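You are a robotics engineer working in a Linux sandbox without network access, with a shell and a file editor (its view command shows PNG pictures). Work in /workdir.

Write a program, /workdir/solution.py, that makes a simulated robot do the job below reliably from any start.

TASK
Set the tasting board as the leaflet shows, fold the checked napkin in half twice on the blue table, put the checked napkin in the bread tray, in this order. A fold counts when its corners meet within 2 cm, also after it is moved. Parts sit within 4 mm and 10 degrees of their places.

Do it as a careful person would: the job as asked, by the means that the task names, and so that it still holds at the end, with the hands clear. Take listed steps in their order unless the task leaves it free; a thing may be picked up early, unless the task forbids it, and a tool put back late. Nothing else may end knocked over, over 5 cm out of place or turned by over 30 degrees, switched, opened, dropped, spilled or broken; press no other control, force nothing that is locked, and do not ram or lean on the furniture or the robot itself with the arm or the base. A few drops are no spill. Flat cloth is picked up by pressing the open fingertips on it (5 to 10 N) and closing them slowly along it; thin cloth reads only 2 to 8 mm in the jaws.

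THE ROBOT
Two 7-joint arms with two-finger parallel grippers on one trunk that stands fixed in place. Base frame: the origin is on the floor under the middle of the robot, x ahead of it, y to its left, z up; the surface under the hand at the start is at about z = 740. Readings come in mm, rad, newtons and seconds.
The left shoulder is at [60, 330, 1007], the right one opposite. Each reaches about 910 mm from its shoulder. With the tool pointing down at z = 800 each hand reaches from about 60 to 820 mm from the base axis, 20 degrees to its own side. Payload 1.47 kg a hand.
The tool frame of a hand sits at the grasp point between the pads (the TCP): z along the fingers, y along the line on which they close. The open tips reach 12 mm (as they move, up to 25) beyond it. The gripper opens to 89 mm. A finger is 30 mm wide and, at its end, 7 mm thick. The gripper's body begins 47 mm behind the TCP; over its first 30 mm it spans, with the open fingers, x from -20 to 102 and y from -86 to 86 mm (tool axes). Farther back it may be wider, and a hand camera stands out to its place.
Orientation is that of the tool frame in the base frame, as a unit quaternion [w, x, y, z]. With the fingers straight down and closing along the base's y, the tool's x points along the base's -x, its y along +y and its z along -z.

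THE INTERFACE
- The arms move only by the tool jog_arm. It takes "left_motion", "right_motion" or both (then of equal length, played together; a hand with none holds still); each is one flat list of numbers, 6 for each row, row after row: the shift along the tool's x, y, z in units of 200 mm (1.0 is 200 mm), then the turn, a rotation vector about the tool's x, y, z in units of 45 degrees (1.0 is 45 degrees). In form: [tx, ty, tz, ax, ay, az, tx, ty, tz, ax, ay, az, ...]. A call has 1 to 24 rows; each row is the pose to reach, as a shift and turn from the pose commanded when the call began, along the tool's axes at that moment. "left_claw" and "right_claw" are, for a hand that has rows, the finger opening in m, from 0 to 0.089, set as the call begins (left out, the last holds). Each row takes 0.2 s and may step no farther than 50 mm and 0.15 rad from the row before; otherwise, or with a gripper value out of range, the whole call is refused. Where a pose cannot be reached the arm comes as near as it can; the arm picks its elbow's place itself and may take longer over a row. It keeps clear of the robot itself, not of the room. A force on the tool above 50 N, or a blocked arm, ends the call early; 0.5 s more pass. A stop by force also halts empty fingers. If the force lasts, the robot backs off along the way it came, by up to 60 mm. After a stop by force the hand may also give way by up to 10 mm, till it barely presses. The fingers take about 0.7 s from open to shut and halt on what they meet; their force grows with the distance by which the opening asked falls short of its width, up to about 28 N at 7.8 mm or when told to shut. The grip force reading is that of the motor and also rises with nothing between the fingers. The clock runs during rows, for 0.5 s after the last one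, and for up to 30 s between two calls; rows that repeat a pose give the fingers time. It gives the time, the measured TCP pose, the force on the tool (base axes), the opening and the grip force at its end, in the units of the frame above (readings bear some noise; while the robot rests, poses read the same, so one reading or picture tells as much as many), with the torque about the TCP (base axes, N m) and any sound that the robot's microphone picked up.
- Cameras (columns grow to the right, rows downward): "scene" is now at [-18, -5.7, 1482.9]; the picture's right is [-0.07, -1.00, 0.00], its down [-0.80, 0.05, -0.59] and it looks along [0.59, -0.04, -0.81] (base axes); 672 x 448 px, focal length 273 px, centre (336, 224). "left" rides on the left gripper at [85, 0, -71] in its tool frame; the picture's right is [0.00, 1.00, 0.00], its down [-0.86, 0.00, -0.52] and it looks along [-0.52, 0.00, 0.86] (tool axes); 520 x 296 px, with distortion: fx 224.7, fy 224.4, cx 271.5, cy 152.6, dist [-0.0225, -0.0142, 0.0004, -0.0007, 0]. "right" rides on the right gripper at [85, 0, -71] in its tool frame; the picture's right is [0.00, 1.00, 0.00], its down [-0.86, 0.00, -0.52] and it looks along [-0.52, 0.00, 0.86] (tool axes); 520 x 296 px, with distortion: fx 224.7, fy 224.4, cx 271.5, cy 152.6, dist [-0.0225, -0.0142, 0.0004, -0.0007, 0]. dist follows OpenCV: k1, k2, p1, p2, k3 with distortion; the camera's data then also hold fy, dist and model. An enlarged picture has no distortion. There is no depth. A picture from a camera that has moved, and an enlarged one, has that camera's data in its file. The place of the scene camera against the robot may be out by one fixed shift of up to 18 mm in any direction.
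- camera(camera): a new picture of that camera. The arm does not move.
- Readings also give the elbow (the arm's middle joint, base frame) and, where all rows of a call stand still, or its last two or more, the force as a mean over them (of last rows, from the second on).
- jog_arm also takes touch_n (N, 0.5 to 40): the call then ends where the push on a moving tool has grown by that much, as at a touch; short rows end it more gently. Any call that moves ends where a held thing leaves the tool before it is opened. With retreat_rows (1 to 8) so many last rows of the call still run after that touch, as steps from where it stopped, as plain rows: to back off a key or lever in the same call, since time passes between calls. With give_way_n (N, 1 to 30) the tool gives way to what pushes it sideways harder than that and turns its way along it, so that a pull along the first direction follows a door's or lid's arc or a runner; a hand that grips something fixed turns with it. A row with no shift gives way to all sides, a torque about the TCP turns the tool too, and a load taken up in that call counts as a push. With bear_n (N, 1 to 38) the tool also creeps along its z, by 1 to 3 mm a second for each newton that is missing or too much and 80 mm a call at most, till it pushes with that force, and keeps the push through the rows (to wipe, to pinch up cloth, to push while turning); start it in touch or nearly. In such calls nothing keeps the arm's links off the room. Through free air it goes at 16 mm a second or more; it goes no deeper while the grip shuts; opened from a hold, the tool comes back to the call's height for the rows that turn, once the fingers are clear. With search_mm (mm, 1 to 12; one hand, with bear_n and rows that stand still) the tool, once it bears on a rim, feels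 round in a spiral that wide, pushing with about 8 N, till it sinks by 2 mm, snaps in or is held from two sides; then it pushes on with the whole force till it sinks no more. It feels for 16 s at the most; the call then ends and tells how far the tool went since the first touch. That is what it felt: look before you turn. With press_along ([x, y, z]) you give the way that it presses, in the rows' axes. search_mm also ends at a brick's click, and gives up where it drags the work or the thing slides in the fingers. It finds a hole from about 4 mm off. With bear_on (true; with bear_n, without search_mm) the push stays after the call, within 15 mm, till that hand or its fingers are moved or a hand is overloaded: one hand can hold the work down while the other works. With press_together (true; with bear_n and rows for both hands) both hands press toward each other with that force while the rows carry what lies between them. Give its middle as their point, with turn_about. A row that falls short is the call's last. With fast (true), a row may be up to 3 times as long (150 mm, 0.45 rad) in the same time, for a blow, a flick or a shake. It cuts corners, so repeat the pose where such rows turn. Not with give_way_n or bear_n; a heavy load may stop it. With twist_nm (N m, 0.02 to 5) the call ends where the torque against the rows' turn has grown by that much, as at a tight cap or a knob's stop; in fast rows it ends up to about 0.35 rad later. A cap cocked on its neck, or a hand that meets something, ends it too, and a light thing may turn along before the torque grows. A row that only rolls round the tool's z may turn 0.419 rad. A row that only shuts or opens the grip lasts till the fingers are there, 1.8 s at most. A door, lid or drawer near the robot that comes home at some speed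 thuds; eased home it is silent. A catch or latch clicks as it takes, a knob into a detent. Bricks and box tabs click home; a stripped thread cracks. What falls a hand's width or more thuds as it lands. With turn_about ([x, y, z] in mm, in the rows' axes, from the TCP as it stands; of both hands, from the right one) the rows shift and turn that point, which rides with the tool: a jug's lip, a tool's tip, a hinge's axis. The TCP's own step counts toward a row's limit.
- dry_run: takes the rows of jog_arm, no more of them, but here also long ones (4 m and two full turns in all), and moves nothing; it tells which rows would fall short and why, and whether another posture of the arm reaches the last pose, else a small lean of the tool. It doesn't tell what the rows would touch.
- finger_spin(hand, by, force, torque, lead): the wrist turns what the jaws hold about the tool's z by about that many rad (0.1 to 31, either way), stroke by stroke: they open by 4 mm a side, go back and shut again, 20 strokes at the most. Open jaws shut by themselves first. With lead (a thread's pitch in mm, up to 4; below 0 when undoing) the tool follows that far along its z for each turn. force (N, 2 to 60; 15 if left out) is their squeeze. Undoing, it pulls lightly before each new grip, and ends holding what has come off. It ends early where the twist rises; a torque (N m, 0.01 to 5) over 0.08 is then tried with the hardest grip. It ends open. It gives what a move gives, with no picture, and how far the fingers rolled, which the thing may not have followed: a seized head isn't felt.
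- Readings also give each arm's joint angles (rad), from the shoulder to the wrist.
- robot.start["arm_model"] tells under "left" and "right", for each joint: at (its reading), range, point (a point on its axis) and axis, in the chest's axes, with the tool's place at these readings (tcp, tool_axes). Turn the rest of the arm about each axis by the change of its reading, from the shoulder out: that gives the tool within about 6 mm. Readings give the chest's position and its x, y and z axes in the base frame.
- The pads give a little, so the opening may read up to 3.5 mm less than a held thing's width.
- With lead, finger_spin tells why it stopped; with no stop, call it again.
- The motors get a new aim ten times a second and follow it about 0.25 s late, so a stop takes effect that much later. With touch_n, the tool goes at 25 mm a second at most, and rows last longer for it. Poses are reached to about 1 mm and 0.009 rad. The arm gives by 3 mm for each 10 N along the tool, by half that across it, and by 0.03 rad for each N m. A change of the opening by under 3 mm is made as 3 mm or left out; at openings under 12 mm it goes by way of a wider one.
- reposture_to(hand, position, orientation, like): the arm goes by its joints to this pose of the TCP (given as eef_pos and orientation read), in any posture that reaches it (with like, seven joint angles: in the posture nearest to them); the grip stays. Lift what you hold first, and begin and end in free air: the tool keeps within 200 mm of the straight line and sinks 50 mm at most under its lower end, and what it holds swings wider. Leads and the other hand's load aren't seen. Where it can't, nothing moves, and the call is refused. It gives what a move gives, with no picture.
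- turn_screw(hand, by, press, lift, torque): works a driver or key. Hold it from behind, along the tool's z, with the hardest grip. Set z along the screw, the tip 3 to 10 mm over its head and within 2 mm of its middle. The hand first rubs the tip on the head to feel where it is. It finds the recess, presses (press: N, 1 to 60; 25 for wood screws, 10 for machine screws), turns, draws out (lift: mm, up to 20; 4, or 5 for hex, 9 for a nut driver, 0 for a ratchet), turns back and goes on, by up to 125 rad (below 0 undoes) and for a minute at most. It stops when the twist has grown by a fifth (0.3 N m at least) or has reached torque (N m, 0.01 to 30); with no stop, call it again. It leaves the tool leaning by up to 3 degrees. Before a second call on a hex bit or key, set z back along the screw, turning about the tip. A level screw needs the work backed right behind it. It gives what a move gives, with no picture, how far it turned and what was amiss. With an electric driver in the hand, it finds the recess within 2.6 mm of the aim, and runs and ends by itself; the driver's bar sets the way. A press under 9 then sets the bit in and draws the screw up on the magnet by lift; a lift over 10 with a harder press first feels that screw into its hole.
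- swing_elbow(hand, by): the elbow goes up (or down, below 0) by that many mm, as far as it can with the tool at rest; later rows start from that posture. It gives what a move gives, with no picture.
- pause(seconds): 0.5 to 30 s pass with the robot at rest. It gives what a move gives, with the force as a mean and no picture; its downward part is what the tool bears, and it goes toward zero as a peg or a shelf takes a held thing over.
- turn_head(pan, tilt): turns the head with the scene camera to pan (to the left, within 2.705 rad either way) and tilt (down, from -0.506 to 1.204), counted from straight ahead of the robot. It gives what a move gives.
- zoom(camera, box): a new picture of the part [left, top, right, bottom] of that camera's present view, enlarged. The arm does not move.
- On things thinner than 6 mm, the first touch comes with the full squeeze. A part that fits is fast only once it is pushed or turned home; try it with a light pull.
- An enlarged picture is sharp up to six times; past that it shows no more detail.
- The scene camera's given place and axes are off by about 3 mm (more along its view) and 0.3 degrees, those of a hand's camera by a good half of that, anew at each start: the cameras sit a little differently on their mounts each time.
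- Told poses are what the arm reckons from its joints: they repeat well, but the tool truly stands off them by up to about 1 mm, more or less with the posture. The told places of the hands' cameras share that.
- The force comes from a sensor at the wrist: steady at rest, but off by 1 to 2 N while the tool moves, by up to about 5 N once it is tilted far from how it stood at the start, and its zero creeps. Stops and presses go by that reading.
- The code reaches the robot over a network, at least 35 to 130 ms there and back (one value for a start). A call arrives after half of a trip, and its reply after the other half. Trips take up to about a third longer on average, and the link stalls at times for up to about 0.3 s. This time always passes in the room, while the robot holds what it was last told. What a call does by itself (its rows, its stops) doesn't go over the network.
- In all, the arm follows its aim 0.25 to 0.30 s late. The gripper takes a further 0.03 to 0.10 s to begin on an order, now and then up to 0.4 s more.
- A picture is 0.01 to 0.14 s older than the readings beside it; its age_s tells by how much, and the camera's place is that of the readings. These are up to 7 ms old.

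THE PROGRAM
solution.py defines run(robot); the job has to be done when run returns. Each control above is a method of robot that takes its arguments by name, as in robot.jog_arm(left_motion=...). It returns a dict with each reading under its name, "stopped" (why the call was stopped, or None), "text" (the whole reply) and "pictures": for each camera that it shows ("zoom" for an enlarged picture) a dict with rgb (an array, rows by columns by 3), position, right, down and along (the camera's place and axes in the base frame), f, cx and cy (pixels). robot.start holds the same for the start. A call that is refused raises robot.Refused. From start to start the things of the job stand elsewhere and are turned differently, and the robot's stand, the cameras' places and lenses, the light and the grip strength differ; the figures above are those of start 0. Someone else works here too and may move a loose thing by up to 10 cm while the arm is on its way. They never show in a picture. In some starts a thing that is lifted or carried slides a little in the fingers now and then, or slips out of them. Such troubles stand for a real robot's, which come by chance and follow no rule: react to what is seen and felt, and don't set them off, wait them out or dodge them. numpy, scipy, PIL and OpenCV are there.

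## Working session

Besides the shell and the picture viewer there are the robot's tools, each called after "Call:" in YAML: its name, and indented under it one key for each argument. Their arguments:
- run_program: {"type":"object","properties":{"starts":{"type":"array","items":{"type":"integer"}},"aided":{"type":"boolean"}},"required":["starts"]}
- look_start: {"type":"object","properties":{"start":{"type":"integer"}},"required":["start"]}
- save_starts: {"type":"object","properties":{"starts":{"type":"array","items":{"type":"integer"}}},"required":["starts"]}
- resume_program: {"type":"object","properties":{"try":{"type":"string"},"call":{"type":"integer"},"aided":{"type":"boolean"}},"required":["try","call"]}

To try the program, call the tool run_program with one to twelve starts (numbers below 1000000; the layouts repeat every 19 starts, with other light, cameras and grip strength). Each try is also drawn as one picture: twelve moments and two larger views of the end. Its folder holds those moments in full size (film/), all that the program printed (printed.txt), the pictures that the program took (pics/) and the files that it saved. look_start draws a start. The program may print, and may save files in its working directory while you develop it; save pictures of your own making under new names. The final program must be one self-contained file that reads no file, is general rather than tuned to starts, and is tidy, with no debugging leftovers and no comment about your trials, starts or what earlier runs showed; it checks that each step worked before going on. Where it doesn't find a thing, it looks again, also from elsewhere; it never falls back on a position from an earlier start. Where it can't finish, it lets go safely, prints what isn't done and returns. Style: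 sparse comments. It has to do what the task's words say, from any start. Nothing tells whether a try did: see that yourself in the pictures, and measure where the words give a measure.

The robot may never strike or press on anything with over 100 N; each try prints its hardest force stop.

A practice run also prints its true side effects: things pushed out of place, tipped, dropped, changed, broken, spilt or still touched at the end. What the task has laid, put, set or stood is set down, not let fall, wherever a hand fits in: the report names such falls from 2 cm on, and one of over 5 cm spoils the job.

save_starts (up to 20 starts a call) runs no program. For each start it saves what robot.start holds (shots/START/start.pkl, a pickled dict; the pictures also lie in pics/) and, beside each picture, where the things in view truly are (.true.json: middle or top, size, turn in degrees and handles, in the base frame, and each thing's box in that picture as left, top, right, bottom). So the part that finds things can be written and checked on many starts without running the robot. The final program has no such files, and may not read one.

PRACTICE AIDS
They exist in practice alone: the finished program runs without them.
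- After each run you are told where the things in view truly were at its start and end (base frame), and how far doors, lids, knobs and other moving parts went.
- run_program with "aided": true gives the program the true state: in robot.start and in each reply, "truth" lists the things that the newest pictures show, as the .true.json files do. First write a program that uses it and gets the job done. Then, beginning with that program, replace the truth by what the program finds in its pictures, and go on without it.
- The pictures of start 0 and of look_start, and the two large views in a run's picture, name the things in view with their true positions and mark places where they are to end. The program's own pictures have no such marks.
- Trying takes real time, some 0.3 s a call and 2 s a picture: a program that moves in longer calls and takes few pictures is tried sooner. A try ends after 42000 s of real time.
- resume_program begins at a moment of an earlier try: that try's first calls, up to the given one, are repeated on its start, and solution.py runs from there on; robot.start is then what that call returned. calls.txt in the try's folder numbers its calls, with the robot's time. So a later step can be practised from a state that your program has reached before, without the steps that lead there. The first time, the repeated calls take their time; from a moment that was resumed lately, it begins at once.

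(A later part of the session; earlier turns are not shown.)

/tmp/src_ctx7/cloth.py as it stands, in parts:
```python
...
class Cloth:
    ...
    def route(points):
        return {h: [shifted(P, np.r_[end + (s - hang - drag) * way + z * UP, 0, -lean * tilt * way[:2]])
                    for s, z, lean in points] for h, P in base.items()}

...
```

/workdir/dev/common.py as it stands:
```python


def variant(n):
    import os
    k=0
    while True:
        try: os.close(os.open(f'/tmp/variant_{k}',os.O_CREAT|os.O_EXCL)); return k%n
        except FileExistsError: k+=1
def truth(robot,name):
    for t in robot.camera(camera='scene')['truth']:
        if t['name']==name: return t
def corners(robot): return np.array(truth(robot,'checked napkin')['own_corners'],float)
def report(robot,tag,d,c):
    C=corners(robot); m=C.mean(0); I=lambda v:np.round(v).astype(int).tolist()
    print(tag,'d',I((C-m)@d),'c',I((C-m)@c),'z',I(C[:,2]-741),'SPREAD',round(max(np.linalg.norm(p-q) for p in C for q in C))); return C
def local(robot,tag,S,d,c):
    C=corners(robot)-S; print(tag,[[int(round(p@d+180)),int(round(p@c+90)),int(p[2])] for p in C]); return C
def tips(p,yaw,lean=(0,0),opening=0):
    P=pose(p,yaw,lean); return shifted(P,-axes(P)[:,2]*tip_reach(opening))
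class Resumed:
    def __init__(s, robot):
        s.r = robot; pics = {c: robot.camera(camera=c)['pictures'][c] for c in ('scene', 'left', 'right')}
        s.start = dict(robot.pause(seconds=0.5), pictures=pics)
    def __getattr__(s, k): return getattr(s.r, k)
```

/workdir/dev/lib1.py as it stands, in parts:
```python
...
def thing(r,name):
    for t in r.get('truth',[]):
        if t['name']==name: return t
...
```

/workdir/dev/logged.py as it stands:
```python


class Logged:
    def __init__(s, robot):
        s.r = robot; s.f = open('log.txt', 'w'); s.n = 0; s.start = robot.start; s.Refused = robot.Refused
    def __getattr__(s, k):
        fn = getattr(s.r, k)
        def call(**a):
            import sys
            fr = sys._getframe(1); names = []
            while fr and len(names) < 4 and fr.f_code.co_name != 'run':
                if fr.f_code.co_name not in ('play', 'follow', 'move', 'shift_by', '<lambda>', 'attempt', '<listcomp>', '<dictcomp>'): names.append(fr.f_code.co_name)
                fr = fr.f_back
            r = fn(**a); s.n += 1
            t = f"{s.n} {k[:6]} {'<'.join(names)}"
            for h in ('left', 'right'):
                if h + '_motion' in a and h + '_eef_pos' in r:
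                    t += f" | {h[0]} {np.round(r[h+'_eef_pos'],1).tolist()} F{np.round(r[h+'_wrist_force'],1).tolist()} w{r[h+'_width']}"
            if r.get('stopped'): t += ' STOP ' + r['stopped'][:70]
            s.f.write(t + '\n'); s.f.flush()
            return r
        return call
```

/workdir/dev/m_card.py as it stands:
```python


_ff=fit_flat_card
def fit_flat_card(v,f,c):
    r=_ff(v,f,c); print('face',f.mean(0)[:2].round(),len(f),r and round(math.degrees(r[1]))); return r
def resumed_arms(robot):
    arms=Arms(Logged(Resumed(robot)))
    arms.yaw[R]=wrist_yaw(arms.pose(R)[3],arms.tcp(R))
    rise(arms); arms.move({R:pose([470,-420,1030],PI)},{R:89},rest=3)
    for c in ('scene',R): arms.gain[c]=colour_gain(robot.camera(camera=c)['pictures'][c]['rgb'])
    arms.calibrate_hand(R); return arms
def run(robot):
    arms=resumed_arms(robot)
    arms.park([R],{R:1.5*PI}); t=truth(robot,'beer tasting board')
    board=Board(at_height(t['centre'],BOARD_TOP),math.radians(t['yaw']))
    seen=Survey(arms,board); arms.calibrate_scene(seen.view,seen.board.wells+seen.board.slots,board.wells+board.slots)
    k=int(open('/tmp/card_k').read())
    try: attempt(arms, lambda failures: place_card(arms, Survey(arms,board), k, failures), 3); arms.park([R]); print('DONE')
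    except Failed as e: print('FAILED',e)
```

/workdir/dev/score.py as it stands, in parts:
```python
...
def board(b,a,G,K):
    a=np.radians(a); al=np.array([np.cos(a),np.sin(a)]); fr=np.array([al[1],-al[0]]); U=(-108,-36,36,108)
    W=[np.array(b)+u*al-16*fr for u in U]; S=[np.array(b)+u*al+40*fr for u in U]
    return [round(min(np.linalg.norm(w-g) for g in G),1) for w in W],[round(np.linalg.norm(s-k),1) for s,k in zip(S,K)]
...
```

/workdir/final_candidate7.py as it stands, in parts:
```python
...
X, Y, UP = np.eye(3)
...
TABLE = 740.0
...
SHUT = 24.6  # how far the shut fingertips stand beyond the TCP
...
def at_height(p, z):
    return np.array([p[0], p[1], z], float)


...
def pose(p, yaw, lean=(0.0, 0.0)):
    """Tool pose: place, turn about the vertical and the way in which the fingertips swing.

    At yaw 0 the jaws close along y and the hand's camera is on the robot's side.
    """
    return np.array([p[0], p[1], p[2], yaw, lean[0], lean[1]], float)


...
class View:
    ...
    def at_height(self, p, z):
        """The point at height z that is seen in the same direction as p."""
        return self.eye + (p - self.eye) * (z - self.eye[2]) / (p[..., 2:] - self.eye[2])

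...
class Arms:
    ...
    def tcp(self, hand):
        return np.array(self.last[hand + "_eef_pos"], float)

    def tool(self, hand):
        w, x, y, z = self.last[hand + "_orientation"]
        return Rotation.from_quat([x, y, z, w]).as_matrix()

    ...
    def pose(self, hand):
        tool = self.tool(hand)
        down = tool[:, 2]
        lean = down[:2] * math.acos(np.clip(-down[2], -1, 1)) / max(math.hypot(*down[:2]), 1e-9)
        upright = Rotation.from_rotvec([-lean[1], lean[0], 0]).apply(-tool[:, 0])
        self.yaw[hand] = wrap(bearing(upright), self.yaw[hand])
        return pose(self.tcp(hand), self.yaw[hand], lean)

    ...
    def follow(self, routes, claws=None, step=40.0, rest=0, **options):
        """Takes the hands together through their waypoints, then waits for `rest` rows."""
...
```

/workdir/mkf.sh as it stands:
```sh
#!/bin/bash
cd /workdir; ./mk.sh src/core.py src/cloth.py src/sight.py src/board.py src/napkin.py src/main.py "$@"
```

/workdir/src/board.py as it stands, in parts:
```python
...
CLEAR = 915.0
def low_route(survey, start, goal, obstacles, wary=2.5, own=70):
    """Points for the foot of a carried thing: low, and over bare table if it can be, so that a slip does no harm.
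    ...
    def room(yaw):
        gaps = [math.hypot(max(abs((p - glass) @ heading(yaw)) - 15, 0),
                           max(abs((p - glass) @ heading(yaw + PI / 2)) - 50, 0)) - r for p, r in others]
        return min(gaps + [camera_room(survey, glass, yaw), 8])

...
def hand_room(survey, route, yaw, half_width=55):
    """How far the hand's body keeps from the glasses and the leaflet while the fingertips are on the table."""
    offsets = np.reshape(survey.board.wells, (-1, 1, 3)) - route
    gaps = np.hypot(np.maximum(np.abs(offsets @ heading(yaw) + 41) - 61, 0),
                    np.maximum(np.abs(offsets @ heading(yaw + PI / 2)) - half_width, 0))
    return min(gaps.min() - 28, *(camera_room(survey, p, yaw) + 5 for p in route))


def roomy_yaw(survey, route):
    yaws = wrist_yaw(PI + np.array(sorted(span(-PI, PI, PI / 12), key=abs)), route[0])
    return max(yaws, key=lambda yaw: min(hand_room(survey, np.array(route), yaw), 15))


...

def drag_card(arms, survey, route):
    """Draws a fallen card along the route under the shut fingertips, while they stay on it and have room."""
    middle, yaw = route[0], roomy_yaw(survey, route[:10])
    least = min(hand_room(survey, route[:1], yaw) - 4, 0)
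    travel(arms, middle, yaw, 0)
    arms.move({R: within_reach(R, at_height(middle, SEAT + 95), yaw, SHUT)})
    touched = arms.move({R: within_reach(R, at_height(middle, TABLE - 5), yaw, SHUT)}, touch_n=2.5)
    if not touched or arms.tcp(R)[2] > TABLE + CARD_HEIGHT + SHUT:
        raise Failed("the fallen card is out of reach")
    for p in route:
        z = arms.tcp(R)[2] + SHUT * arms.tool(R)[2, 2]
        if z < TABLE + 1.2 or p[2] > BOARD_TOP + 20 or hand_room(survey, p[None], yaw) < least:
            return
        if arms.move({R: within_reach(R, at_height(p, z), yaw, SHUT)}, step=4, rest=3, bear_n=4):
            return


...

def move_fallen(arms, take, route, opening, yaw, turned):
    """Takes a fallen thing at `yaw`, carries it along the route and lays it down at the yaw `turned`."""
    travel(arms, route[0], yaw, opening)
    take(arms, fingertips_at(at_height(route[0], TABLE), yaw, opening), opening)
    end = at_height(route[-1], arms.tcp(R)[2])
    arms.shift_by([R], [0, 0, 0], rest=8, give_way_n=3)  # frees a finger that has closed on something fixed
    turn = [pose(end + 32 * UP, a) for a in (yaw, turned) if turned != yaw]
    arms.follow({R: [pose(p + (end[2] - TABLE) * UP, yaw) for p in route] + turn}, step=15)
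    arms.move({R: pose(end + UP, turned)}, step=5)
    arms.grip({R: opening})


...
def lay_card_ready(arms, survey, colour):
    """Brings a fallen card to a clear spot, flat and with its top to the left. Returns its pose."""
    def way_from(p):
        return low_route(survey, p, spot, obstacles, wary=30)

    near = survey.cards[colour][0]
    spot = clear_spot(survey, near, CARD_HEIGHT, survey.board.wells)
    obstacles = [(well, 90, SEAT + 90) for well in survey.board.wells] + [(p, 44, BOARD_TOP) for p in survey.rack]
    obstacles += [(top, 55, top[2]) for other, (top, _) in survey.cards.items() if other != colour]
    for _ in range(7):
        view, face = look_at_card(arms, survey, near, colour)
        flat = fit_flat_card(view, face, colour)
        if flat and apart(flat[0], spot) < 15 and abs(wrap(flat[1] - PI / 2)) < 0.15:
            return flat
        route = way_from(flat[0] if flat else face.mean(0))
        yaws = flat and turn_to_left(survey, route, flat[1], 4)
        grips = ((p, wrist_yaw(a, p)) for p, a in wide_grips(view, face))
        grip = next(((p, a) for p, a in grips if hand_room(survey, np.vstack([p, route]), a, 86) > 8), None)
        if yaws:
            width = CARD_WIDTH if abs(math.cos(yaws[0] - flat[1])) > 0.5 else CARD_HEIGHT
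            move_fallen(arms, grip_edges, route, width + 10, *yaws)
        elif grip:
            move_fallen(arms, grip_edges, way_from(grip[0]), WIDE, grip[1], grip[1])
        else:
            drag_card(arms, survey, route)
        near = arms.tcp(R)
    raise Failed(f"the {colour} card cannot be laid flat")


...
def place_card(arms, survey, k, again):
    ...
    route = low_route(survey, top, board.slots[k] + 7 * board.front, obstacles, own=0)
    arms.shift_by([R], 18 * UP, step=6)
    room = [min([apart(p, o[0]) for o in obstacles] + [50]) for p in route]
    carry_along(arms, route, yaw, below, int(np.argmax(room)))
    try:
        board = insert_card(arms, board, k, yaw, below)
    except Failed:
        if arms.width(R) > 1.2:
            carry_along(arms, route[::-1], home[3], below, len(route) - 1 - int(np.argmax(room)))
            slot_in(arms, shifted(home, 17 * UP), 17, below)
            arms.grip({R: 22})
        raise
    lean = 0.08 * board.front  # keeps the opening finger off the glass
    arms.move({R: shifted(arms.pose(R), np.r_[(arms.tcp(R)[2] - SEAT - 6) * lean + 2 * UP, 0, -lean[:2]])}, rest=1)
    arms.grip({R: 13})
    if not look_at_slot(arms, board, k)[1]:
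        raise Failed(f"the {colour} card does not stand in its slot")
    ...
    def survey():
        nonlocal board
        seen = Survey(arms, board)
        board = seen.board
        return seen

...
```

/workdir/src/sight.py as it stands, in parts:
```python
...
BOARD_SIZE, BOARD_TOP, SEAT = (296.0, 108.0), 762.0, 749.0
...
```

View /workdir/runs/202_start272/film.png

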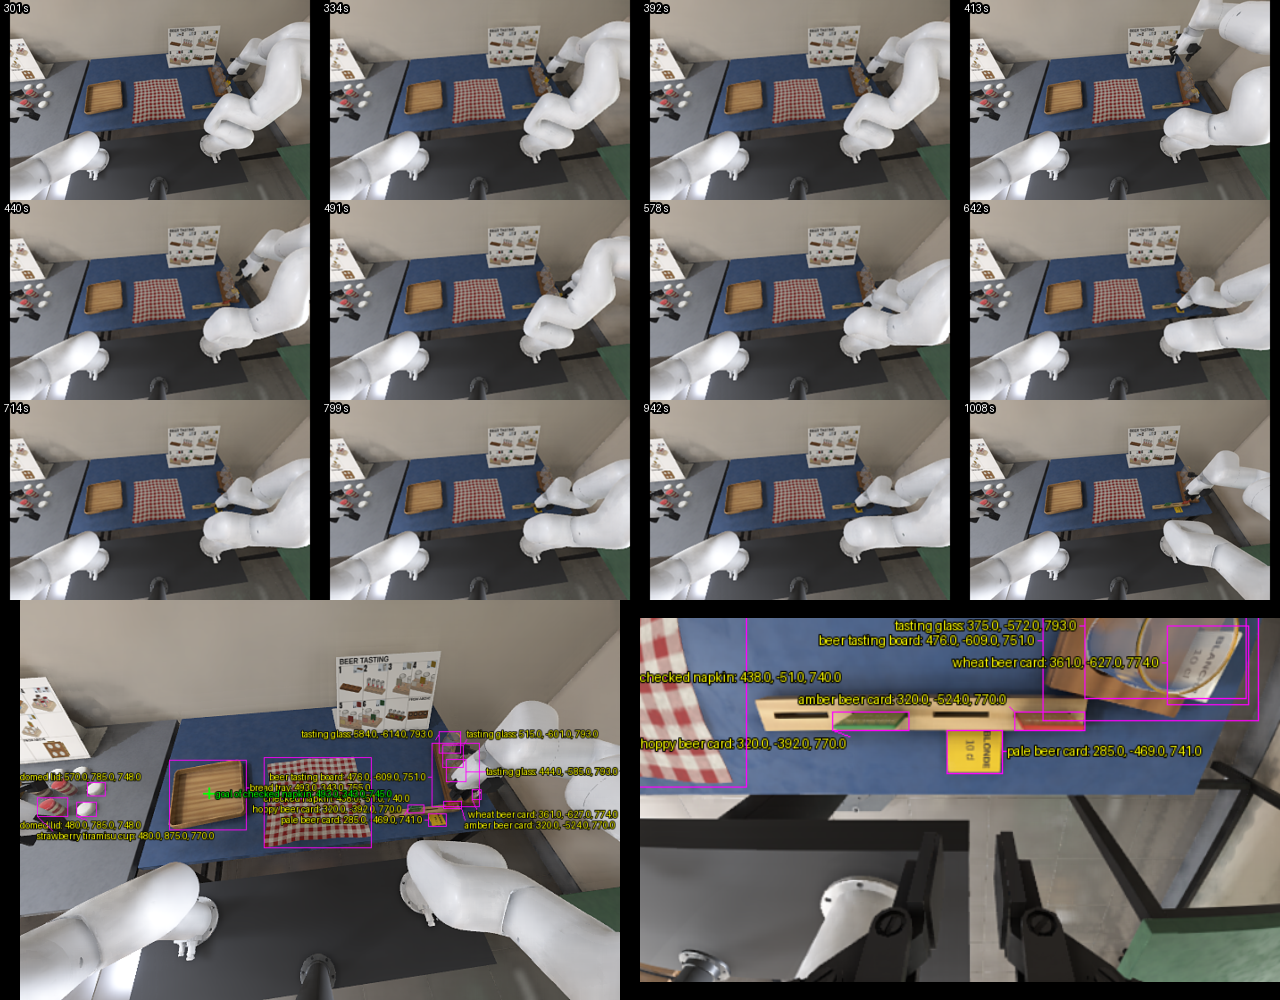

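```bash
cd /workdir && python - <<'E'
def sub(f,a,b,n=1):
    s=open(f).read(); assert s.count(a)==n,(f,a,s.count(a)); open(f,'w').write(s.replace(a,b))
B='src/board.py'
sub(B,'''    """How far the hand's body keeps from the glasses and the leaflet while the fingertips are on the table."""
    offsets = np.reshape(survey.board.wells, (-1, 1, 3)) - route
''','''    """How far the hand's body keeps from the leaflet along a route, and from the glasses at its ends."""
    offsets = np.reshape(survey.board.wells, (-1, 1, 3)) - [route[0], route[-1]]
''')
sub(B,"min(hand_room(survey, np.array(route), yaw), 15)","min(hand_room(survey, route, yaw), 15)")
sub(B,'''while they stay on it and have room."""''','''while they stay on it and the way is clear."""''')
sub(B,"""    for p in route:
        z = arms.tcp(R)[2] + SHUT * arms.tool(R)[2, 2]
        if z < TABLE + 1.2 or p[2] > BOARD_TOP + 20 or hand_room(survey, p[None], yaw) < least:
""","""    for p, level in zip(route, np.minimum.accumulate(route[:, 2].clip(0, BOARD_TOP + 20))):
        z = arms.tcp(R)[2] + SHUT * arms.tool(R)[2, 2]
        if z < TABLE + 1.2 or p[2] > level or hand_room(survey, [p], yaw) < least:
""")
sub(B,"def move_fallen(arms, take,","def move_fallen(arms, survey, take,")
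sub(B,"move_fallen(arms, grip_","move_fallen(arms, survey, grip_",3)
sub(B,"""    turn = [pose(end + 32 * UP, a) for a in (yaw, turned) if turned != yaw]
    arms.follow({R: [pose(p + (end[2] - TABLE) * UP, yaw) for p in route] + turn}, step=15)
""","""    tight = ndimage.binary_dilation([hand_room(survey, [p], yaw, 86) < 8 for p in route], iterations=2)
    heights = np.maximum(route[:, 2] - TABLE, 42 * tight) + end[2]
    turn = [pose(end + 32 * UP, a) for a in (yaw, turned) if turned != yaw]
    arms.follow({R: [pose(at_height(p, z), yaw) for p, z in zip(route, heights)] + turn}, step=15)
""")
sub(B,"""    def way_from(p):
        return low_route(survey, p, spot, obstacles, wary=30)
""","""    def way_from(p, rack_top=BOARD_TOP):
        return low_route(survey, p, spot, obstacles + [(q, 44, rack_top) for q in survey.rack], wary=30)
""")
sub(B,"for well in survey.board.wells] + [(p, 44, BOARD_TOP) for p in survey.rack]\n","for well in survey.board.wells]\n")
sub(B,"hand_room(survey, np.vstack([p, route]), a, 86)","hand_room(survey, [p, *route], a, 86)")
sub(B,"            drag_card(arms, survey, route)\n","            drag_card(arms, survey, way_from(route[0], CLEAR))\n")
E
sed -i 's/k, failures), 3)/k, failures), 2)/' dev/m_card.py; ./mkf.sh dev/logged.py dev/common.py dev/m_card.py
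```

```text
(no output)
```

Call:
resume_program:
  try: "195_start272"
  call: 304
  aided: true

```text
start 272: the program ran to its end; ended at 653 s after 163 calls; force stops 0; side effects: none; picture: runs/203_start272/film.png
truly, at the start (base frame, mm): beer tasting board middle [534.0, -565.0, 751.0], turned -7.0 degrees; tasting glass middle [562.0, -429.0, 784.0], turned 4.0 degrees; wheat beer card middle [320.0, -458.0, 770.0], turned -90.0 degrees; tasting glass middle [243.0, -266.0, 784.0], turned -96.0 degrees; pale beer card middle [320.0, -326.0, 770.0], turned -90.0 degrees; tasting glass middle [271.0, -534.0, 784.0], turned 89.0 degrees; amber beer card middle [320.0, -524.0, 770.0], turned -90.0 degrees; tasting glass middle [387.0, -284.0, 784.0], turned -137.0 degrees; hoppy beer card middle [320.0, -392.0, 770.0], turned -90.0 degrees; checked napkin middle [438.0, -51.0, 740.0], its own corners [[256.0, 139.0, 741.0], [251.0, -224.0, 741.0], [611.0, -235.0, 741.0], [616.0, 128.0, 741.0]], 100% lying open; blue table top [595.0, -80.0, 740.0], turned -90.0 degrees; bread tray top [493.0, 343.0, 745.0], turned -83.0 degrees
truly, at the end (base frame, mm): beer tasting board middle [476.0, -608.0, 751.0], turned -12.0 degrees; tasting glass middle [515.0, -600.0, 793.0], turned 0.0 degrees; wheat beer card middle [362.0, -625.0, 774.0], turned -12.0 degrees; tasting glass middle [584.0, -614.0, 793.0], turned -96.0 degrees; pale beer card middle [433.0, -642.0, 774.0], turned 168.0 degrees; tasting glass middle [375.0, -571.0, 793.0], turned 84.0 degrees; amber beer card middle [320.0, -524.0, 770.0], turned -90.0 degrees; tasting glass middle [445.0, -584.0, 793.0], turned -143.0 degrees; hoppy beer card middle [320.0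, -392.0, 770.0], turned -90.0 degrees; checked napkin middle [438.0, -51.0, 740.0], its own corners [[256.0, 139.0, 741.0], [251.0, -224.0, 741.0], [611.0, -235.0, 741.0], [616.0, 128.0, 741.0]], 100% lying open; blue table top [595.0, -80.0, 740.0], turned -90.0 degrees; bread tray top [493.0, 343.0, 745.0], turned -83.0 degrees; domed lid middle [480.0, 785.0, 748.0], turned -90.0 degrees; strawberry tiramisu cup middle [480.0, 875.0, 770.0], turned -50.0 degrees; bread tray middle [493.0, 343.0, 755.0], turned -83.0 degrees; domed lid middle [570.0, 785.0, 748.0], turned -90.0 degrees
face [ 397. -655.] 1646 None
face [ 409. -635.] 2462 None
face [ 391. -675.] 1687 None
an arm was stopped: stopped in row 7 (right hand): the held thing left the tool; the commanded pose is now the measured one; trying again
face [ 397. -405.] 1987 268
face [ 397. -407.] 2019 268
face [ 480. -300.] 1982 90
DONE
```

```bash
cd /workdir && sed -i 's/carry_along(arms, route\[::-1\], home\[3\], below, /carry_along(arms, route[::-1], home[3], below + 10, /' src/board.py && grep -c "below + 10" src/board.py && cp -r src src_bak24 && ./mkf.sh && cp solution.py final_candidate8.py && awk 'length>120' solution.py | wc -l
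```

```text
1
0
```

Call:
run_program:
  starts: [274,275,276,277,278,279,280,281,282,283,284,285]

```text
start 274: the program ran to its end; ended at 527 s after 393 calls; force stops 0; side effects: none; picture: runs/204_start274/film.png
truly, at the start (base frame, mm): beer tasting board middle [628.0, -309.0, 751.0], turned -86.0 degrees; tasting glass middle [380.0, -339.0, 784.0], turned -169.0 degrees; wheat beer card middle [320.0, -358.0, 770.0], turned -90.0 degrees; tasting glass middle [457.0, -457.0, 784.0], turned -77.0 degrees; pale beer card middle [320.0, -226.0, 770.0], turned -90.0 degrees; tasting glass middle [507.0, -342.0, 784.0], turned -175.0 degrees; amber beer card middle [320.0, -424.0, 770.0], turned -90.0 degrees; tasting glass middle [262.0, -256.0, 784.0], turned 85.0 degrees; hoppy beer card middle [320.0, -292.0, 770.0], turned -90.0 degrees; checked napkin middle [497.0, 40.0, 740.0], its own corners [[319.0, 234.0, 741.0], [306.0, -128.0, 741.0], [666.0, -148.0, 741.0], [679.0, 215.0, 741.0]], 100% lying open; blue table top [595.0, 20.0, 740.0], turned -90.0 degrees; bread tray top [574.0, 402.0, 745.0], turned -87.0 degrees; bread tray middle [574.0, 402.0, 755.0], turned -87.0 degrees
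truly, at the end (base frame, mm): beer tasting board middle [627.0, -309.0, 751.0], turned -86.0 degrees; tasting glass middle [641.0, -271.0, 793.0], turned -170.0 degrees; wheat beer card middle [577.0, -204.0, 774.0], turned -86.0 degrees; tasting glass middle [651.0, -414.0, 793.0], turned -77.0 degrees; pale beer card middle [583.0, -275.0, 774.0], turned -86.0 degrees; tasting glass middle [646.0, -342.0, 793.0], turned -175.0 degrees; amber beer card middle [588.0, -349.0, 774.0], turned -86.0 degrees; tasting glass middle [635.0, -199.0, 793.0], turned 35.0 degrees; hoppy beer card middle [594.0, -419.0, 774.0], turned -86.0 degrees; checked napkin middle [567.0, 408.0, 749.0], its own corners [[616.0, 290.0, 747.0], [617.0, 299.0, 748.0], [619.0, 300.0, 751.0], [619.0, 301.0, 746.0]], 26% lying open; blue table top [595.0, 20.0, 740.0], turned -90.0 degrees; bread tray top [574.0, 402.0, 745.0], turned -87.0 degrees; domed lid middle [480.0, 885.0, 748.0], turned -90.0 degrees; bread tray middle [574.0, 402.0, 755.0], turned -87.0 degrees

start 275: the program ran to its end; ended at 592 s after 399 calls; force stops 0; side effects: none; picture: runs/204_start275/film.png
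truly, at the start (base frame, mm): beer tasting board middle [585.0, -340.0, 751.0], turned 85.0 degrees; tasting glass middle [462.0, -175.0, 784.0], turned 168.0 degrees; wheat beer card middle [270.0, -308.0, 770.0], turned -90.0 degrees; tasting glass middle [337.0, -490.0, 784.0], turned -4.0 degrees; pale beer card middle [270.0, -176.0, 770.0], turned -90.0 degrees; tasting glass middle [335.0, -360.0, 784.0], turned 42.0 degrees; amber beer card middle [270.0, -374.0, 770.0], turned -90.0 degrees; tasting glass middle [440.0, -444.0, 784.0], turned 89.0 degrees; hoppy beer card middle [270.0, -242.0, 770.0], turned -90.0 degrees; checked napkin middle [441.0, 81.0, 740.0], its own corners [[286.0, 294.0, 741.0], [233.0, -65.0, 741.0], [588.0, -124.0, 741.0], [641.0, 235.0, 741.0]], 100% lying open; blue table top [545.0, 70.0, 740.0], turned -90.0 degrees; bread tray top [476.0, 452.0, 745.0], turned -82.0 degrees
truly, at the end (base frame, mm): beer tasting board middle [585.0, -340.0, 751.0], turned 85.0 degrees; tasting glass middle [578.0, -230.0, 793.0], turned 168.0 degrees; wheat beer card middle [617.0, -452.0, 774.0], turned 85.0 degrees; tasting glass middle [572.0, -301.0, 793.0], turned -4.0 degrees; pale beer card middle [624.0, -380.0, 774.0], turned 85.0 degrees; tasting glass middle [566.0, -374.0, 793.0], turned 42.0 degrees; amber beer card middle [630.0, -307.0, 774.0], turned 85.0 degrees; tasting glass middle [560.0, -445.0, 793.0], turned 89.0 degrees; hoppy beer card middle [637.0, -237.0, 774.0], turned 85.0 degrees; checked napkin middle [471.0, 460.0, 748.0], its own corners [[539.0, 352.0, 747.0], [531.0, 354.0, 748.0], [535.0, 362.0, 756.0], [541.0, 361.0, 746.0]], 27% lying open; blue table top [545.0, 70.0, 740.0], turned -90.0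 degrees; bread tray top [476.0, 452.0, 745.0], turned -82.0 degrees; bread tray middle [476.0, 452.0, 755.0], turned -82.0 degrees

start 276: the program ran to its end; ended at 542 s after 383 calls; force stops 0; side effects: none; picture: runs/204_start276/film.png
truly, at the start (base frame, mm): beer tasting board middle [666.0, -297.0, 751.0], turned -101.0 degrees; tasting glass middle [515.0, -176.0, 784.0], turned 23.0 degrees; wheat beer card middle [370.0, -308.0, 770.0], turned -90.0 degrees; tasting glass middle [321.0, -152.0, 784.0], turned -11.0 degrees; pale beer card middle [370.0, -175.0, 770.0], turned -90.0 degrees; tasting glass middle [496.0, -290.0, 784.0], turned -99.0 degrees; amber beer card middle [370.0, -374.0, 770.0], turned -90.0 degrees; tasting glass middle [429.0, -403.0, 784.0], turned 141.0 degrees; hoppy beer card middle [370.0, -242.0, 770.0], turned -90.0 degrees; checked napkin middle [547.0, 102.0, 740.0], its own corners [[366.0, 293.0, 741.0], [360.0, -70.0, 741.0], [719.0, -83.0, 741.0], [725.0, 281.0, 741.0]], 100% lying open; blue table top [645.0, 70.0, 740.0], turned -90.0 degrees; bread tray top [477.0, 481.0, 745.0], turned -110.0 degrees
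truly, at the end (base frame, mm): beer tasting board middle [666.0, -297.0, 751.0], turned -101.0 degrees; tasting glass middle [703.0, -193.0, 793.0], turned 24.0 degrees; wheat beer card middle [645.0, -183.0, 774.0], turned -101.0 degrees; tasting glass middle [688.0, -265.0, 793.0], turned -61.0 degrees; pale beer card middle [632.0, -255.0, 774.0], turned -101.0 degrees; tasting glass middle [675.0, -335.0, 793.0], turned -99.0 degrees; amber beer card middle [619.0, -325.0, 774.0], turned -101.0 degrees; tasting glass middle [662.0, -405.0, 793.0], turned 141.0 degrees; hoppy beer card middle [605.0, -395.0, 774.0], turned -101.0 degrees; checked napkin middle [479.0, 493.0, 748.0], its own corners [[491.0, 366.0, 747.0], [481.0, 373.0, 748.0], [493.0, 374.0, 752.0], [495.0, 374.0, 746.0]], 27% lying open; blue table top [645.0, 70.0, 740.0], turned -90.0 degrees; bread tray top [477.0, 481.0, 745.0], turned -110.0 degrees; bread tray middle [477.0, 481.0, 755.0], turned -110.0 degrees

start 277: the program ran to its end; ended at 548 s after 393 calls; force stops 0; side effects: none; picture: runs/204_start277/film.png
truly, at the start (base frame, mm): beer tasting board middle [638.0, -420.0, 751.0], turned -88.0 degrees; tasting glass middle [423.0, -341.0, 784.0], turned 39.0 degrees; wheat beer card middle [320.0, -458.0, 770.0], turned -90.0 degrees; tasting glass middle [270.0, -293.0, 784.0], turned 65.0 degrees; pale beer card middle [320.0, -326.0, 770.0], turned -90.0 degrees; tasting glass middle [250.0, -419.0, 784.0], turned -108.0 degrees; amber beer card middle [320.0, -524.0, 770.0], turned -90.0 degrees; tasting glass middle [407.0, -505.0, 784.0], turned 98.0 degrees; hoppy beer card middle [320.0, -392.0, 770.0], turned -90.0 degrees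; checked napkin middle [496.0, -57.0, 740.0], its own corners [[314.0, 133.0, 741.0], [309.0, -230.0, 741.0], [669.0, -241.0, 741.0], [673.0, 123.0, 741.0]], 100% lying open; blue table top [595.0, -80.0, 740.0], turned -90.0 degrees; bread tray top [525.0, 330.0, 745.0], turned -78.0 degrees; leaflet middle [833.0, -358.0, 873.0], turned -91.0 degrees
truly, at the end (base frame, mm): beer tasting board middle [638.0, -420.0, 751.0], turned -88.0 degrees; tasting glass middle [651.0, -310.0, 793.0], turned 39.0 degrees; wheat beer card middle [592.0, -313.0, 774.0], turned -88.0 degrees; tasting glass middle [653.0, -382.0, 793.0], turned 25.0 degrees; pale beer card middle [595.0, -385.0, 774.0], turned -88.0 degrees; tasting glass middle [657.0, -454.0, 793.0], turned -108.0 degrees; amber beer card middle [598.0, -458.0, 774.0], turned -88.0 degrees; tasting glass middle [659.0, -527.0, 793.0], turned 97.0 degrees; hoppy beer card middle [601.0, -529.0, 774.0], turned -88.0 degrees; checked napkin middle [510.0, 339.0, 751.0], its own corners [[574.0, 231.0, 747.0], [570.0, 236.0, 748.0], [573.0, 237.0, 755.0], [575.0, 243.0, 746.0]], 25% lying open; blue table top [595.0, -80.0, 740.0], turned -90.0 degrees; bread tray top [525.0, 330.0, 745.0], turned -78.0 degrees; domed lid middle [480.0, 785.0, 748.0], turned -90.0 degrees; strawberry tiramisu cup middle [480.0, 875.0, 770.0], turned -50.0 degrees; domed lid middle [570.0, 785.0, 748.0], turned -90.0 degrees; bread tray middle [525.0, 330.0, 755.0], turned -78.0 degrees

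start 278: the program ran to its end; ended at 1030 s after 711 calls; force stops 0; side effects: none; picture: runs/204_start278/film.png
truly, at the start (base frame, mm): beer tasting board middle [602.0, -334.0, 751.0], turned 88.0 degrees; tasting glass middle [427.0, -155.0, 784.0], turned 2.0 degrees; wheat beer card middle [320.0, -308.0, 770.0], turned -90.0 degrees; tasting glass middle [471.0, -327.0, 784.0], turned 115.0 degrees; pale beer card middle [320.0, -176.0, 770.0], turned -90.0 degrees; tasting glass middle [422.0, -235.0, 784.0], turned -71.0 degrees; amber beer card middle [320.0, -374.0, 770.0], turned -90.0 degrees; tasting glass middle [437.0, -491.0, 784.0], turned 147.0 degrees; hoppy beer card middle [320.0, -242.0, 770.0], turned -90.0 degrees; checked napkin middle [449.0, 94.0, 740.0], its own corners [[266.0, 283.0, 741.0], [263.0, -79.0, 741.0], [623.0, -89.0, 741.0], [626.0, 274.0, 741.0]], 100% lying open; blue table top [595.0, 70.0, 740.0], turned -90.0 degrees; bread tray top [488.0, 428.0, 745.0], turned -92.0 degrees
truly, at the end (base frame, mm): beer tasting board middle [603.0, -330.0, 751.0], turned 88.0 degrees; tasting glass middle [585.0, -365.0, 793.0], turned 3.0 degrees; wheat beer card middle [643.0, -434.0, 779.0], turned 90.0 degrees; tasting glass middle [587.0, -293.0, 793.0], turned 116.0 degrees; pale beer card middle [644.0, -367.0, 774.0], turned 88.0 degrees; tasting glass middle [589.0, -222.0, 793.0], turned -70.0 degrees; amber beer card middle [646.0, -295.0, 774.0], turned -92.0 degrees; tasting glass middle [582.0, -436.0, 793.0], turned 148.0 degrees; hoppy beer card middle [648.0, -223.0, 774.0], turned -92.0 degrees; checked napkin middle [478.0, 434.0, 748.0], its own corners [[530.0, 315.0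, 747.0], [525.0, 325.0, 748.0], [529.0, 328.0, 753.0], [532.0, 325.0, 746.0]], 27% lying open; blue table top [595.0, 70.0, 740.0], turned -90.0 degrees; bread tray top [488.0, 428.0, 745.0], turned -92.0 degrees; bread tray middle [488.0, 428.0, 755.0], turned -92.0 degrees
an arm was stopped: stopped in row 1 (right hand): the held thing left the tool; the commanded pose is now the measured one; trying again
an arm was stopped: stopped in row 16 (right hand): the held thing left the tool; the commanded pose is now the measured one; trying again
an arm was stopped: stopped in row 20 (right hand): the held thing left the tool; the commanded pose is now the measured one; trying again
an arm was stopped: stopped in row 10 (right hand): the held thing left the tool; the commanded pose is now the measured one; trying again

start 279: the program ran to its end; ended at 610 s after 402 calls; force stops 0; side effects: none; picture: runs/204_start279/film.png
truly, at the start (base frame, mm): beer tasting board middle [720.0, -357.0, 751.0], turned 90.0 degrees; tasting glass middle [601.0, -241.0, 784.0], turned 94.0 degrees; wheat beer card middle [420.0, -308.0, 770.0], turned -90.0 degrees; tasting glass middle [556.0, -419.0, 784.0], turned 150.0 degrees; pale beer card middle [420.0, -176.0, 770.0], turned -90.0 degrees; tasting glass middle [369.0, -139.0, 784.0], turned 109.0 degrees; amber beer card middle [420.0, -374.0, 770.0], turned -90.0 degrees; tasting glass middle [540.0, -336.0, 784.0], turned 166.0 degrees; hoppy beer card middle [420.0, -242.0, 770.0], turned -90.0 degrees; checked napkin middle [585.0, 50.0, 740.0], its own corners [[402.0, 239.0, 741.0], [399.0, -123.0, 741.0], [759.0, -134.0, 741.0], [762.0, 230.0, 741.0]], 100% lying open; blue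 table top [695.0, 70.0, 740.0], turned -90.0 degrees; bread tray top [612.0, 435.0, 745.0], turned -103.0 degrees
truly, at the end (base frame, mm): beer tasting board middle [721.0, -357.0, 751.0], turned 90.0 degrees; tasting glass middle [704.0, -248.0, 793.0], turned 99.0 degrees; wheat beer card middle [761.0, -465.0, 774.0], turned 90.0 degrees; tasting glass middle [705.0, -393.0, 793.0], turned 150.0 degrees; pale beer card middle [761.0, -394.0, 774.0], turned 90.0 degrees; tasting glass middle [705.0, -465.0, 793.0], turned 78.0 degrees; amber beer card middle [762.0, -321.0, 774.0], turned 90.0 degrees; tasting glass middle [705.0, -321.0, 793.0], turned 166.0 degrees; hoppy beer card middle [762.0, -250.0, 774.0], turned 90.0 degrees; checked napkin middle [608.0, 448.0, 748.0], its own corners [[632.0, 324.0, 747.0], [628.0, 329.0, 748.0], [633.0, 329.0, 753.0], [638.0, 332.0, 746.0]], 27% lying open; blue table top [695.0, 70.0, 740.0], turned -90.0 degrees; bread tray top [612.0, 435.0, 745.0], turned -103.0 degrees; bread tray middle [612.0, 435.0, 755.0], turned -103.0 degrees

start 280: the program ran to its end; ended at 554 s after 395 calls; force stops 0; side effects: none; picture: runs/204_start280/film.png
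truly, at the start (base frame, mm): beer tasting board middle [657.0, -221.0, 751.0], turned -80.0 degrees; tasting glass middle [494.0, -111.0, 784.0], turned 54.0 degrees; wheat beer card middle [370.0, -258.0, 770.0], turned -90.0 degrees; tasting glass middle [312.0, -174.0, 784.0], turned -94.0 degrees; pale beer card middle [370.0, -125.0, 770.0], turned -90.0 degrees; tasting glass middle [333.0, -453.0, 784.0], turned 179.0 degrees; amber beer card middle [370.0, -324.0, 770.0], turned -90.0 degrees; tasting glass middle [489.0, -415.0, 784.0], turned -59.0 degrees; hoppy beer card middle [370.0, -192.0, 770.0], turned -90.0 degrees; checked napkin middle [507.0, 146.0, 740.0], its own corners [[312.0, 323.0, 741.0], [333.0, -39.0, 741.0], [693.0, -25.0, 741.0], [671.0, 338.0, 741.0]], 100% lying open; blue table top [645.0, 120.0, 740.0], turned -90.0 degrees; bread tray top [541.0, 522.0, 745.0], turned -97.0 degrees; leaflet middle [858.0, -238.0, 873.0], turned -88.0 degrees
truly, at the end (base frame, mm): beer tasting board middle [657.0, -221.0, 751.0], turned -80.0 degrees; tasting glass middle [653.0, -112.0, 793.0], turned 54.0 degrees; wheat beer card middle [596.0, -122.0, 774.0], turned -80.0 degrees; tasting glass middle [666.0, -182.0, 793.0], turned -148.0 degrees; pale beer card middle [609.0, -193.0, 774.0], turned -80.0 degrees; tasting glass middle [679.0, -253.0, 793.0], turned 179.0 degrees; amber beer card middle [622.0, -264.0, 774.0], turned -80.0 degrees; tasting glass middle [692.0, -325.0, 793.0], turned -60.0 degrees; hoppy beer card middle [635.0, -336.0, 774.0], turned -80.0 degrees; checked napkin middle [528.0, 529.0, 748.0], its own corners [[562.0, 408.0, 747.0], [563.0, 414.0, 748.0], [570.0, 416.0, 753.0], [565.0, 416.0,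 746.0]], 27% lying open; blue table top [645.0, 120.0, 740.0], turned -90.0 degrees; bread tray top [541.0, 522.0, 745.0], turned -97.0 degrees; bread tray middle [541.0, 522.0, 755.0], turned -97.0 degrees

start 281: the program ran to its end; ended at 534 s after 382 calls; force stops 0; side effects: none; picture: runs/204_start281/film.png
truly, at the start (base frame, mm): beer tasting board middle [661.0, -245.0, 751.0], turned -96.0 degrees; tasting glass middle [476.0, -230.0, 784.0], turned 130.0 degrees; wheat beer card middle [370.0, -308.0, 770.0], turned -90.0 degrees; tasting glass middle [459.0, -464.0, 784.0], turned -94.0 degrees; pale beer card middle [370.0, -176.0, 770.0], turned -90.0 degrees; tasting glass middle [503.0, -381.0, 784.0], turned -138.0 degrees; amber beer card middle [370.0, -374.0, 770.0], turned -90.0 degrees; tasting glass middle [366.0, -463.0, 784.0], turned 103.0 degrees; hoppy beer card middle [370.0, -242.0, 770.0], turned -90.0 degrees; checked napkin middle [537.0, 72.0, 741.0], its own corners [[364.0, 270.0, 741.0], [344.0, -92.0, 741.0], [698.0, -112.0, 770.0], [723.0, 243.0, 741.0]], 100% lying open; blue table top [645.0, 70.0, 740.0], turned -90.0 degrees; bread tray top [574.0, 426.0, 745.0], turned -84.0 degrees
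truly, at the end (base frame, mm): beer tasting board middle [661.0, -245.0, 751.0], turned -96.0 degrees; tasting glass middle [673.0, -282.0, 793.0], turned 130.0 degrees; wheat beer card middle [630.0, -134.0, 774.0], turned -96.0 degrees; tasting glass middle [681.0, -211.0, 793.0], turned -93.0 degrees; pale beer card middle [623.0, -206.0, 774.0], turned -96.0 degrees; tasting glass middle [666.0, -354.0, 793.0], turned -137.0 degrees; amber beer card middle [615.0, -278.0, 774.0], turned -96.0 degrees; tasting glass middle [685.0, -139.0, 793.0], turned 103.0 degrees; hoppy beer card middle [608.0, -348.0, 774.0], turned -96.0 degrees; checked napkin middle [575.0, 435.0, 748.0], its own corners [[650.0, 332.0, 747.0], [642.0, 335.0, 748.0], [647.0, 343.0, 755.0], [649.0, 339.0, 746.0]], 26% lying open; blue table top [645.0, 70.0, 740.0], turned -90.0 degrees; bread tray top [574.0, 426.0, 745.0], turned -84.0 degrees; bread tray middle [574.0, 426.0, 755.0], turned -84.0 degrees

start 282: the program ran to its end; ended at 544 s after 397 calls; force stops 0; side effects: none; picture: runs/204_start282/film.png
truly, at the start (base frame, mm): beer tasting board middle [588.0, -336.0, 751.0], turned -88.0 degrees; tasting glass middle [470.0, -224.0, 784.0], turned -151.0 degrees; wheat beer card middle [370.0, -358.0, 770.0], turned -90.0 degrees; tasting glass middle [288.0, -329.0, 784.0], turned 54.0 degrees; pale beer card middle [370.0, -226.0, 770.0], turned -90.0 degrees; tasting glass middle [470.0, -486.0, 784.0], turned 116.0 degrees; amber beer card middle [370.0, -424.0, 770.0], turned -90.0 degrees; tasting glass middle [382.0, -516.0, 784.0], turned 156.0 degrees; hoppy beer card middle [370.0, -292.0, 770.0], turned -90.0 degrees; checked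 napkin middle [517.0, 52.0, 740.0], its own corners [[343.0, 249.0, 741.0], [323.0, -113.0, 741.0], [682.0, -139.0, 741.0], [702.0, 224.0, 741.0]], 100% lying open; blue table top [645.0, 20.0, 740.0], turned -90.0 degrees; bread tray top [602.0, 439.0, 745.0], turned -107.0 degrees
truly, at the end (base frame, mm): beer tasting board middle [588.0, -336.0, 751.0], turned -88.0 degrees; tasting glass middle [604.0, -299.0, 793.0], turned 179.0 degrees; wheat beer card middle [542.0, -229.0, 774.0], turned -88.0 degrees; tasting glass middle [601.0, -226.0, 793.0], turned 53.0 degrees; pale beer card middle [545.0, -300.0, 774.0], turned -88.0 degrees; tasting glass middle [608.0, -443.0, 793.0], turned 115.0 degrees; amber beer card middle [548.0, -373.0, 774.0], turned -89.0 degrees; tasting glass middle [606.0, -370.0, 793.0], turned 156.0 degrees; hoppy beer card middle [550.0, -445.0, 774.0], turned -88.0 degrees; checked napkin middle [596.0, 448.0, 748.0], its own corners [[614.0, 322.0, 747.0], [610.0, 328.0, 748.0], [618.0, 333.0, 755.0], [619.0, 330.0, 746.0]], 27% lying open; blue table top [645.0, 20.0, 740.0], turned -90.0 degrees; bread tray top [602.0, 439.0, 745.0], turned -107.0 degrees; bread tray middle [602.0, 439.0, 755.0], turned -107.0 degrees; domed lid middle [530.0, 885.0, 748.0], turned -90.0 degrees
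the glass is not where it was; trying again

start 283: the program ran to its end; ended at 562 s after 395 calls; force stops 0; side effects: none; picture: runs/204_start283/film.png
truly, at the start (base frame, mm): beer tasting board middle [696.0, -337.0, 751.0], turned 71.0 degrees; tasting glass middle [493.0, -179.0, 784.0], turned -18.0 degrees; wheat beer card middle [420.0, -358.0, 770.0], turned -90.0 degrees; tasting glass middle [534.0, -323.0, 784.0], turned -154.0 degrees; pale beer card middle [420.0, -225.0, 770.0], turned -90.0 degrees; tasting glass middle [474.0, -523.0, 784.0], turned 129.0 degrees; amber beer card middle [420.0, -424.0, 770.0], turned -90.0 degrees; tasting glass middle [352.0, -210.0, 784.0], turned -144.0 degrees; hoppy beer card middle [420.0, -292.0, 770.0], turned -90.0 degrees; checked napkin middle [563.0, 62.0, 740.0], its own corners [[379.0, 250.0, 741.0], [378.0, -112.0, 741.0], [738.0, -120.0, 741.0], [739.0, 243.0, 741.0]], 100% lying open; blue table top [695.0, 20.0, 740.0], turned -90.0 degrees; bread tray top [591.0, 406.0, 745.0], turned -87.0 degrees
truly, at the end (base frame, mm): beer tasting board middle [696.0, -337.0, 751.0], turned 71.0 degrees; tasting glass middle [716.0, -229.0, 793.0], turned -18.0 degrees; wheat beer card middle [700.0, -453.0, 774.0], turned 71.0 degrees; tasting glass middle [669.0, -365.0, 793.0], turned -154.0 degrees; pale beer card middle [724.0, -384.0, 774.0], turned 71.0 degrees; tasting glass middle [645.0, -434.0, 793.0], turned 129.0 degrees; amber beer card middle [748.0, -317.0, 774.0], turned 71.0 degrees; tasting glass middle [692.0, -297.0, 793.0], turned -144.0 degrees; hoppy beer card middle [769.0, -249.0, 774.0], turned 71.0 degrees; checked napkin middle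 [576.0, 418.0, 750.0], its own corners [[630.0, 291.0, 748.0], [564.0, 482.0, 747.0], [627.0, 304.0, 753.0], [634.0, 303.0, 746.0]], 26% lying open; blue table top [695.0, 20.0, 740.0], turned -90.0 degrees; bread tray top [591.0, 406.0, 745.0], turned -87.0 degrees; bread tray middle [591.0, 406.0, 755.0], turned -87.0 degrees

start 284: the program ran to its end; ended at 516 s after 375 calls; force stops 0; side effects: none; picture: runs/204_start284/film.png
truly, at the start (base frame, mm): beer tasting board middle [626.0, -311.0, 751.0], turned -85.0 degrees; tasting glass middle [494.0, -225.0, 784.0], turned 0.0 degrees; wheat beer card middle [370.0, -358.0, 770.0], turned -90.0 degrees; tasting glass middle [292.0, -270.0, 784.0], turned 32.0 degrees; pale beer card middle [370.0, -225.0, 770.0], turned -90.0 degrees; tasting glass middle [502.0, -345.0, 784.0], turned 157.0 degrees; amber beer card middle [370.0, -424.0, 770.0], turned -90.0 degrees; tasting glass middle [429.0, -526.0, 784.0], turned 22.0 degrees; hoppy beer card middle [370.0, -292.0, 770.0], turned -90.0 degrees; checked napkin middle [563.0, 48.0, 741.0], its own corners [[376.0, 233.0, 741.0], [381.0, -130.0, 741.0], [733.0, -127.0, 760.0], [735.0, 232.0, 741.0]], 100% lying open; blue table top [645.0, 20.0, 740.0], turned -90.0 degrees; bread tray top [642.0, 448.0, 745.0], turned -93.0 degrees
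truly, at the end (base frame, mm): beer tasting board middle [627.0, -311.0, 751.0], turned -85.0 degrees; tasting glass middle [634.0, -201.0, 793.0], turned 0.0 degrees; wheat beer card middle [575.0, -207.0, 774.0], turned -85.0 degrees; tasting glass middle [641.0, -273.0, 793.0], turned 31.0 degrees; pale beer card middle [581.0, -278.0, 774.0], turned -85.0 degrees; tasting glass middle [646.0, -346.0, 793.0], turned 157.0 degrees; amber beer card middle [588.0, -350.0, 774.0], turned -85.0 degrees; tasting glass middle [653.0, -417.0, 793.0], turned 22.0 degrees; hoppy beer card middle [594.0, -423.0, 774.0], turned -85.0 degrees; checked napkin middle [638.0, 452.0, 748.0], its own corners [[677.0, 331.0, 747.0], [679.0, 338.0, 748.0], [683.0, 343.0, 753.0], [683.0, 340.0, 746.0]], 27% lying open; blue table top [645.0, 20.0, 740.0], turned -90.0 degrees; bread tray top [642.0, 448.0, 745.0], turned -93.0 degrees; domed lid middle [530.0, 885.0, 748.0], turned -90.0 degrees

start 285: the program ran to its end; ended at 500 s after 377 calls; force stops 0; side effects: none; picture: runs/204_start285/film.png
truly, at the start (base frame, mm): beer tasting board middle [652.0, -415.0, 751.0], turned -76.0 degrees; tasting glass middle [509.0, -237.0, 784.0], turned 14.0 degrees; wheat beer card middle [370.0, -408.0, 770.0], turned -90.0 degrees; tasting glass middle [485.0, -345.0, 784.0], turned -122.0 degrees; pale beer card middle [370.0, -276.0, 770.0], turned -90.0 degrees; tasting glass middle [328.0, -417.0, 784.0], turned -3.0 degrees; amber beer card middle [370.0, -474.0, 770.0], turned -90.0 degrees; tasting glass middle [508.0, -478.0, 784.0], turned 24.0 degrees; hoppy beer card middle [370.0, -342.0, 770.0], turned -90.0 degrees; checked napkin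 middle [516.0, 5.0, 740.0], its own corners [[325.0, 186.0, 741.0], [338.0, -176.0, 741.0], [698.0, -171.0, 741.0], [685.0, 193.0, 741.0]], 100% lying open; blue table top [645.0, -30.0, 740.0], turned -90.0 degrees; bread tray top [602.0, 366.0, 745.0], turned -98.0 degrees
truly, at the end (base frame, mm): beer tasting board middle [652.0, -415.0, 751.0], turned -76.0 degrees; tasting glass middle [643.0, -305.0, 793.0], turned 13.0 degrees; wheat beer card middle [586.0, -320.0, 774.0], turned -76.0 degrees; tasting glass middle [659.0, -376.0, 793.0], turned -122.0 degrees; pale beer card middle [603.0, -389.0, 774.0], turned -76.0 degrees; tasting glass middle [693.0, -517.0, 793.0], turned 97.0 degrees; amber beer card middle [620.0, -459.0, 774.0], turned -76.0 degrees; tasting glass middle [678.0, -445.0, 793.0], turned 23.0 degrees; hoppy beer card middle [637.0, -529.0, 774.0], turned -76.0 degrees; checked napkin middle [597.0, 376.0, 748.0], its own corners [[640.0, 258.0, 747.0], [643.0, 264.0, 748.0], [647.0, 268.0, 753.0], [643.0, 266.0, 746.0]], 26% lying open; blue table top [645.0, -30.0, 740.0], turned -90.0 degrees; bread tray top [602.0, 366.0, 745.0], turned -98.0 degrees; domed lid middle [530.0, 835.0, 748.0], turned -90.0 degrees
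```

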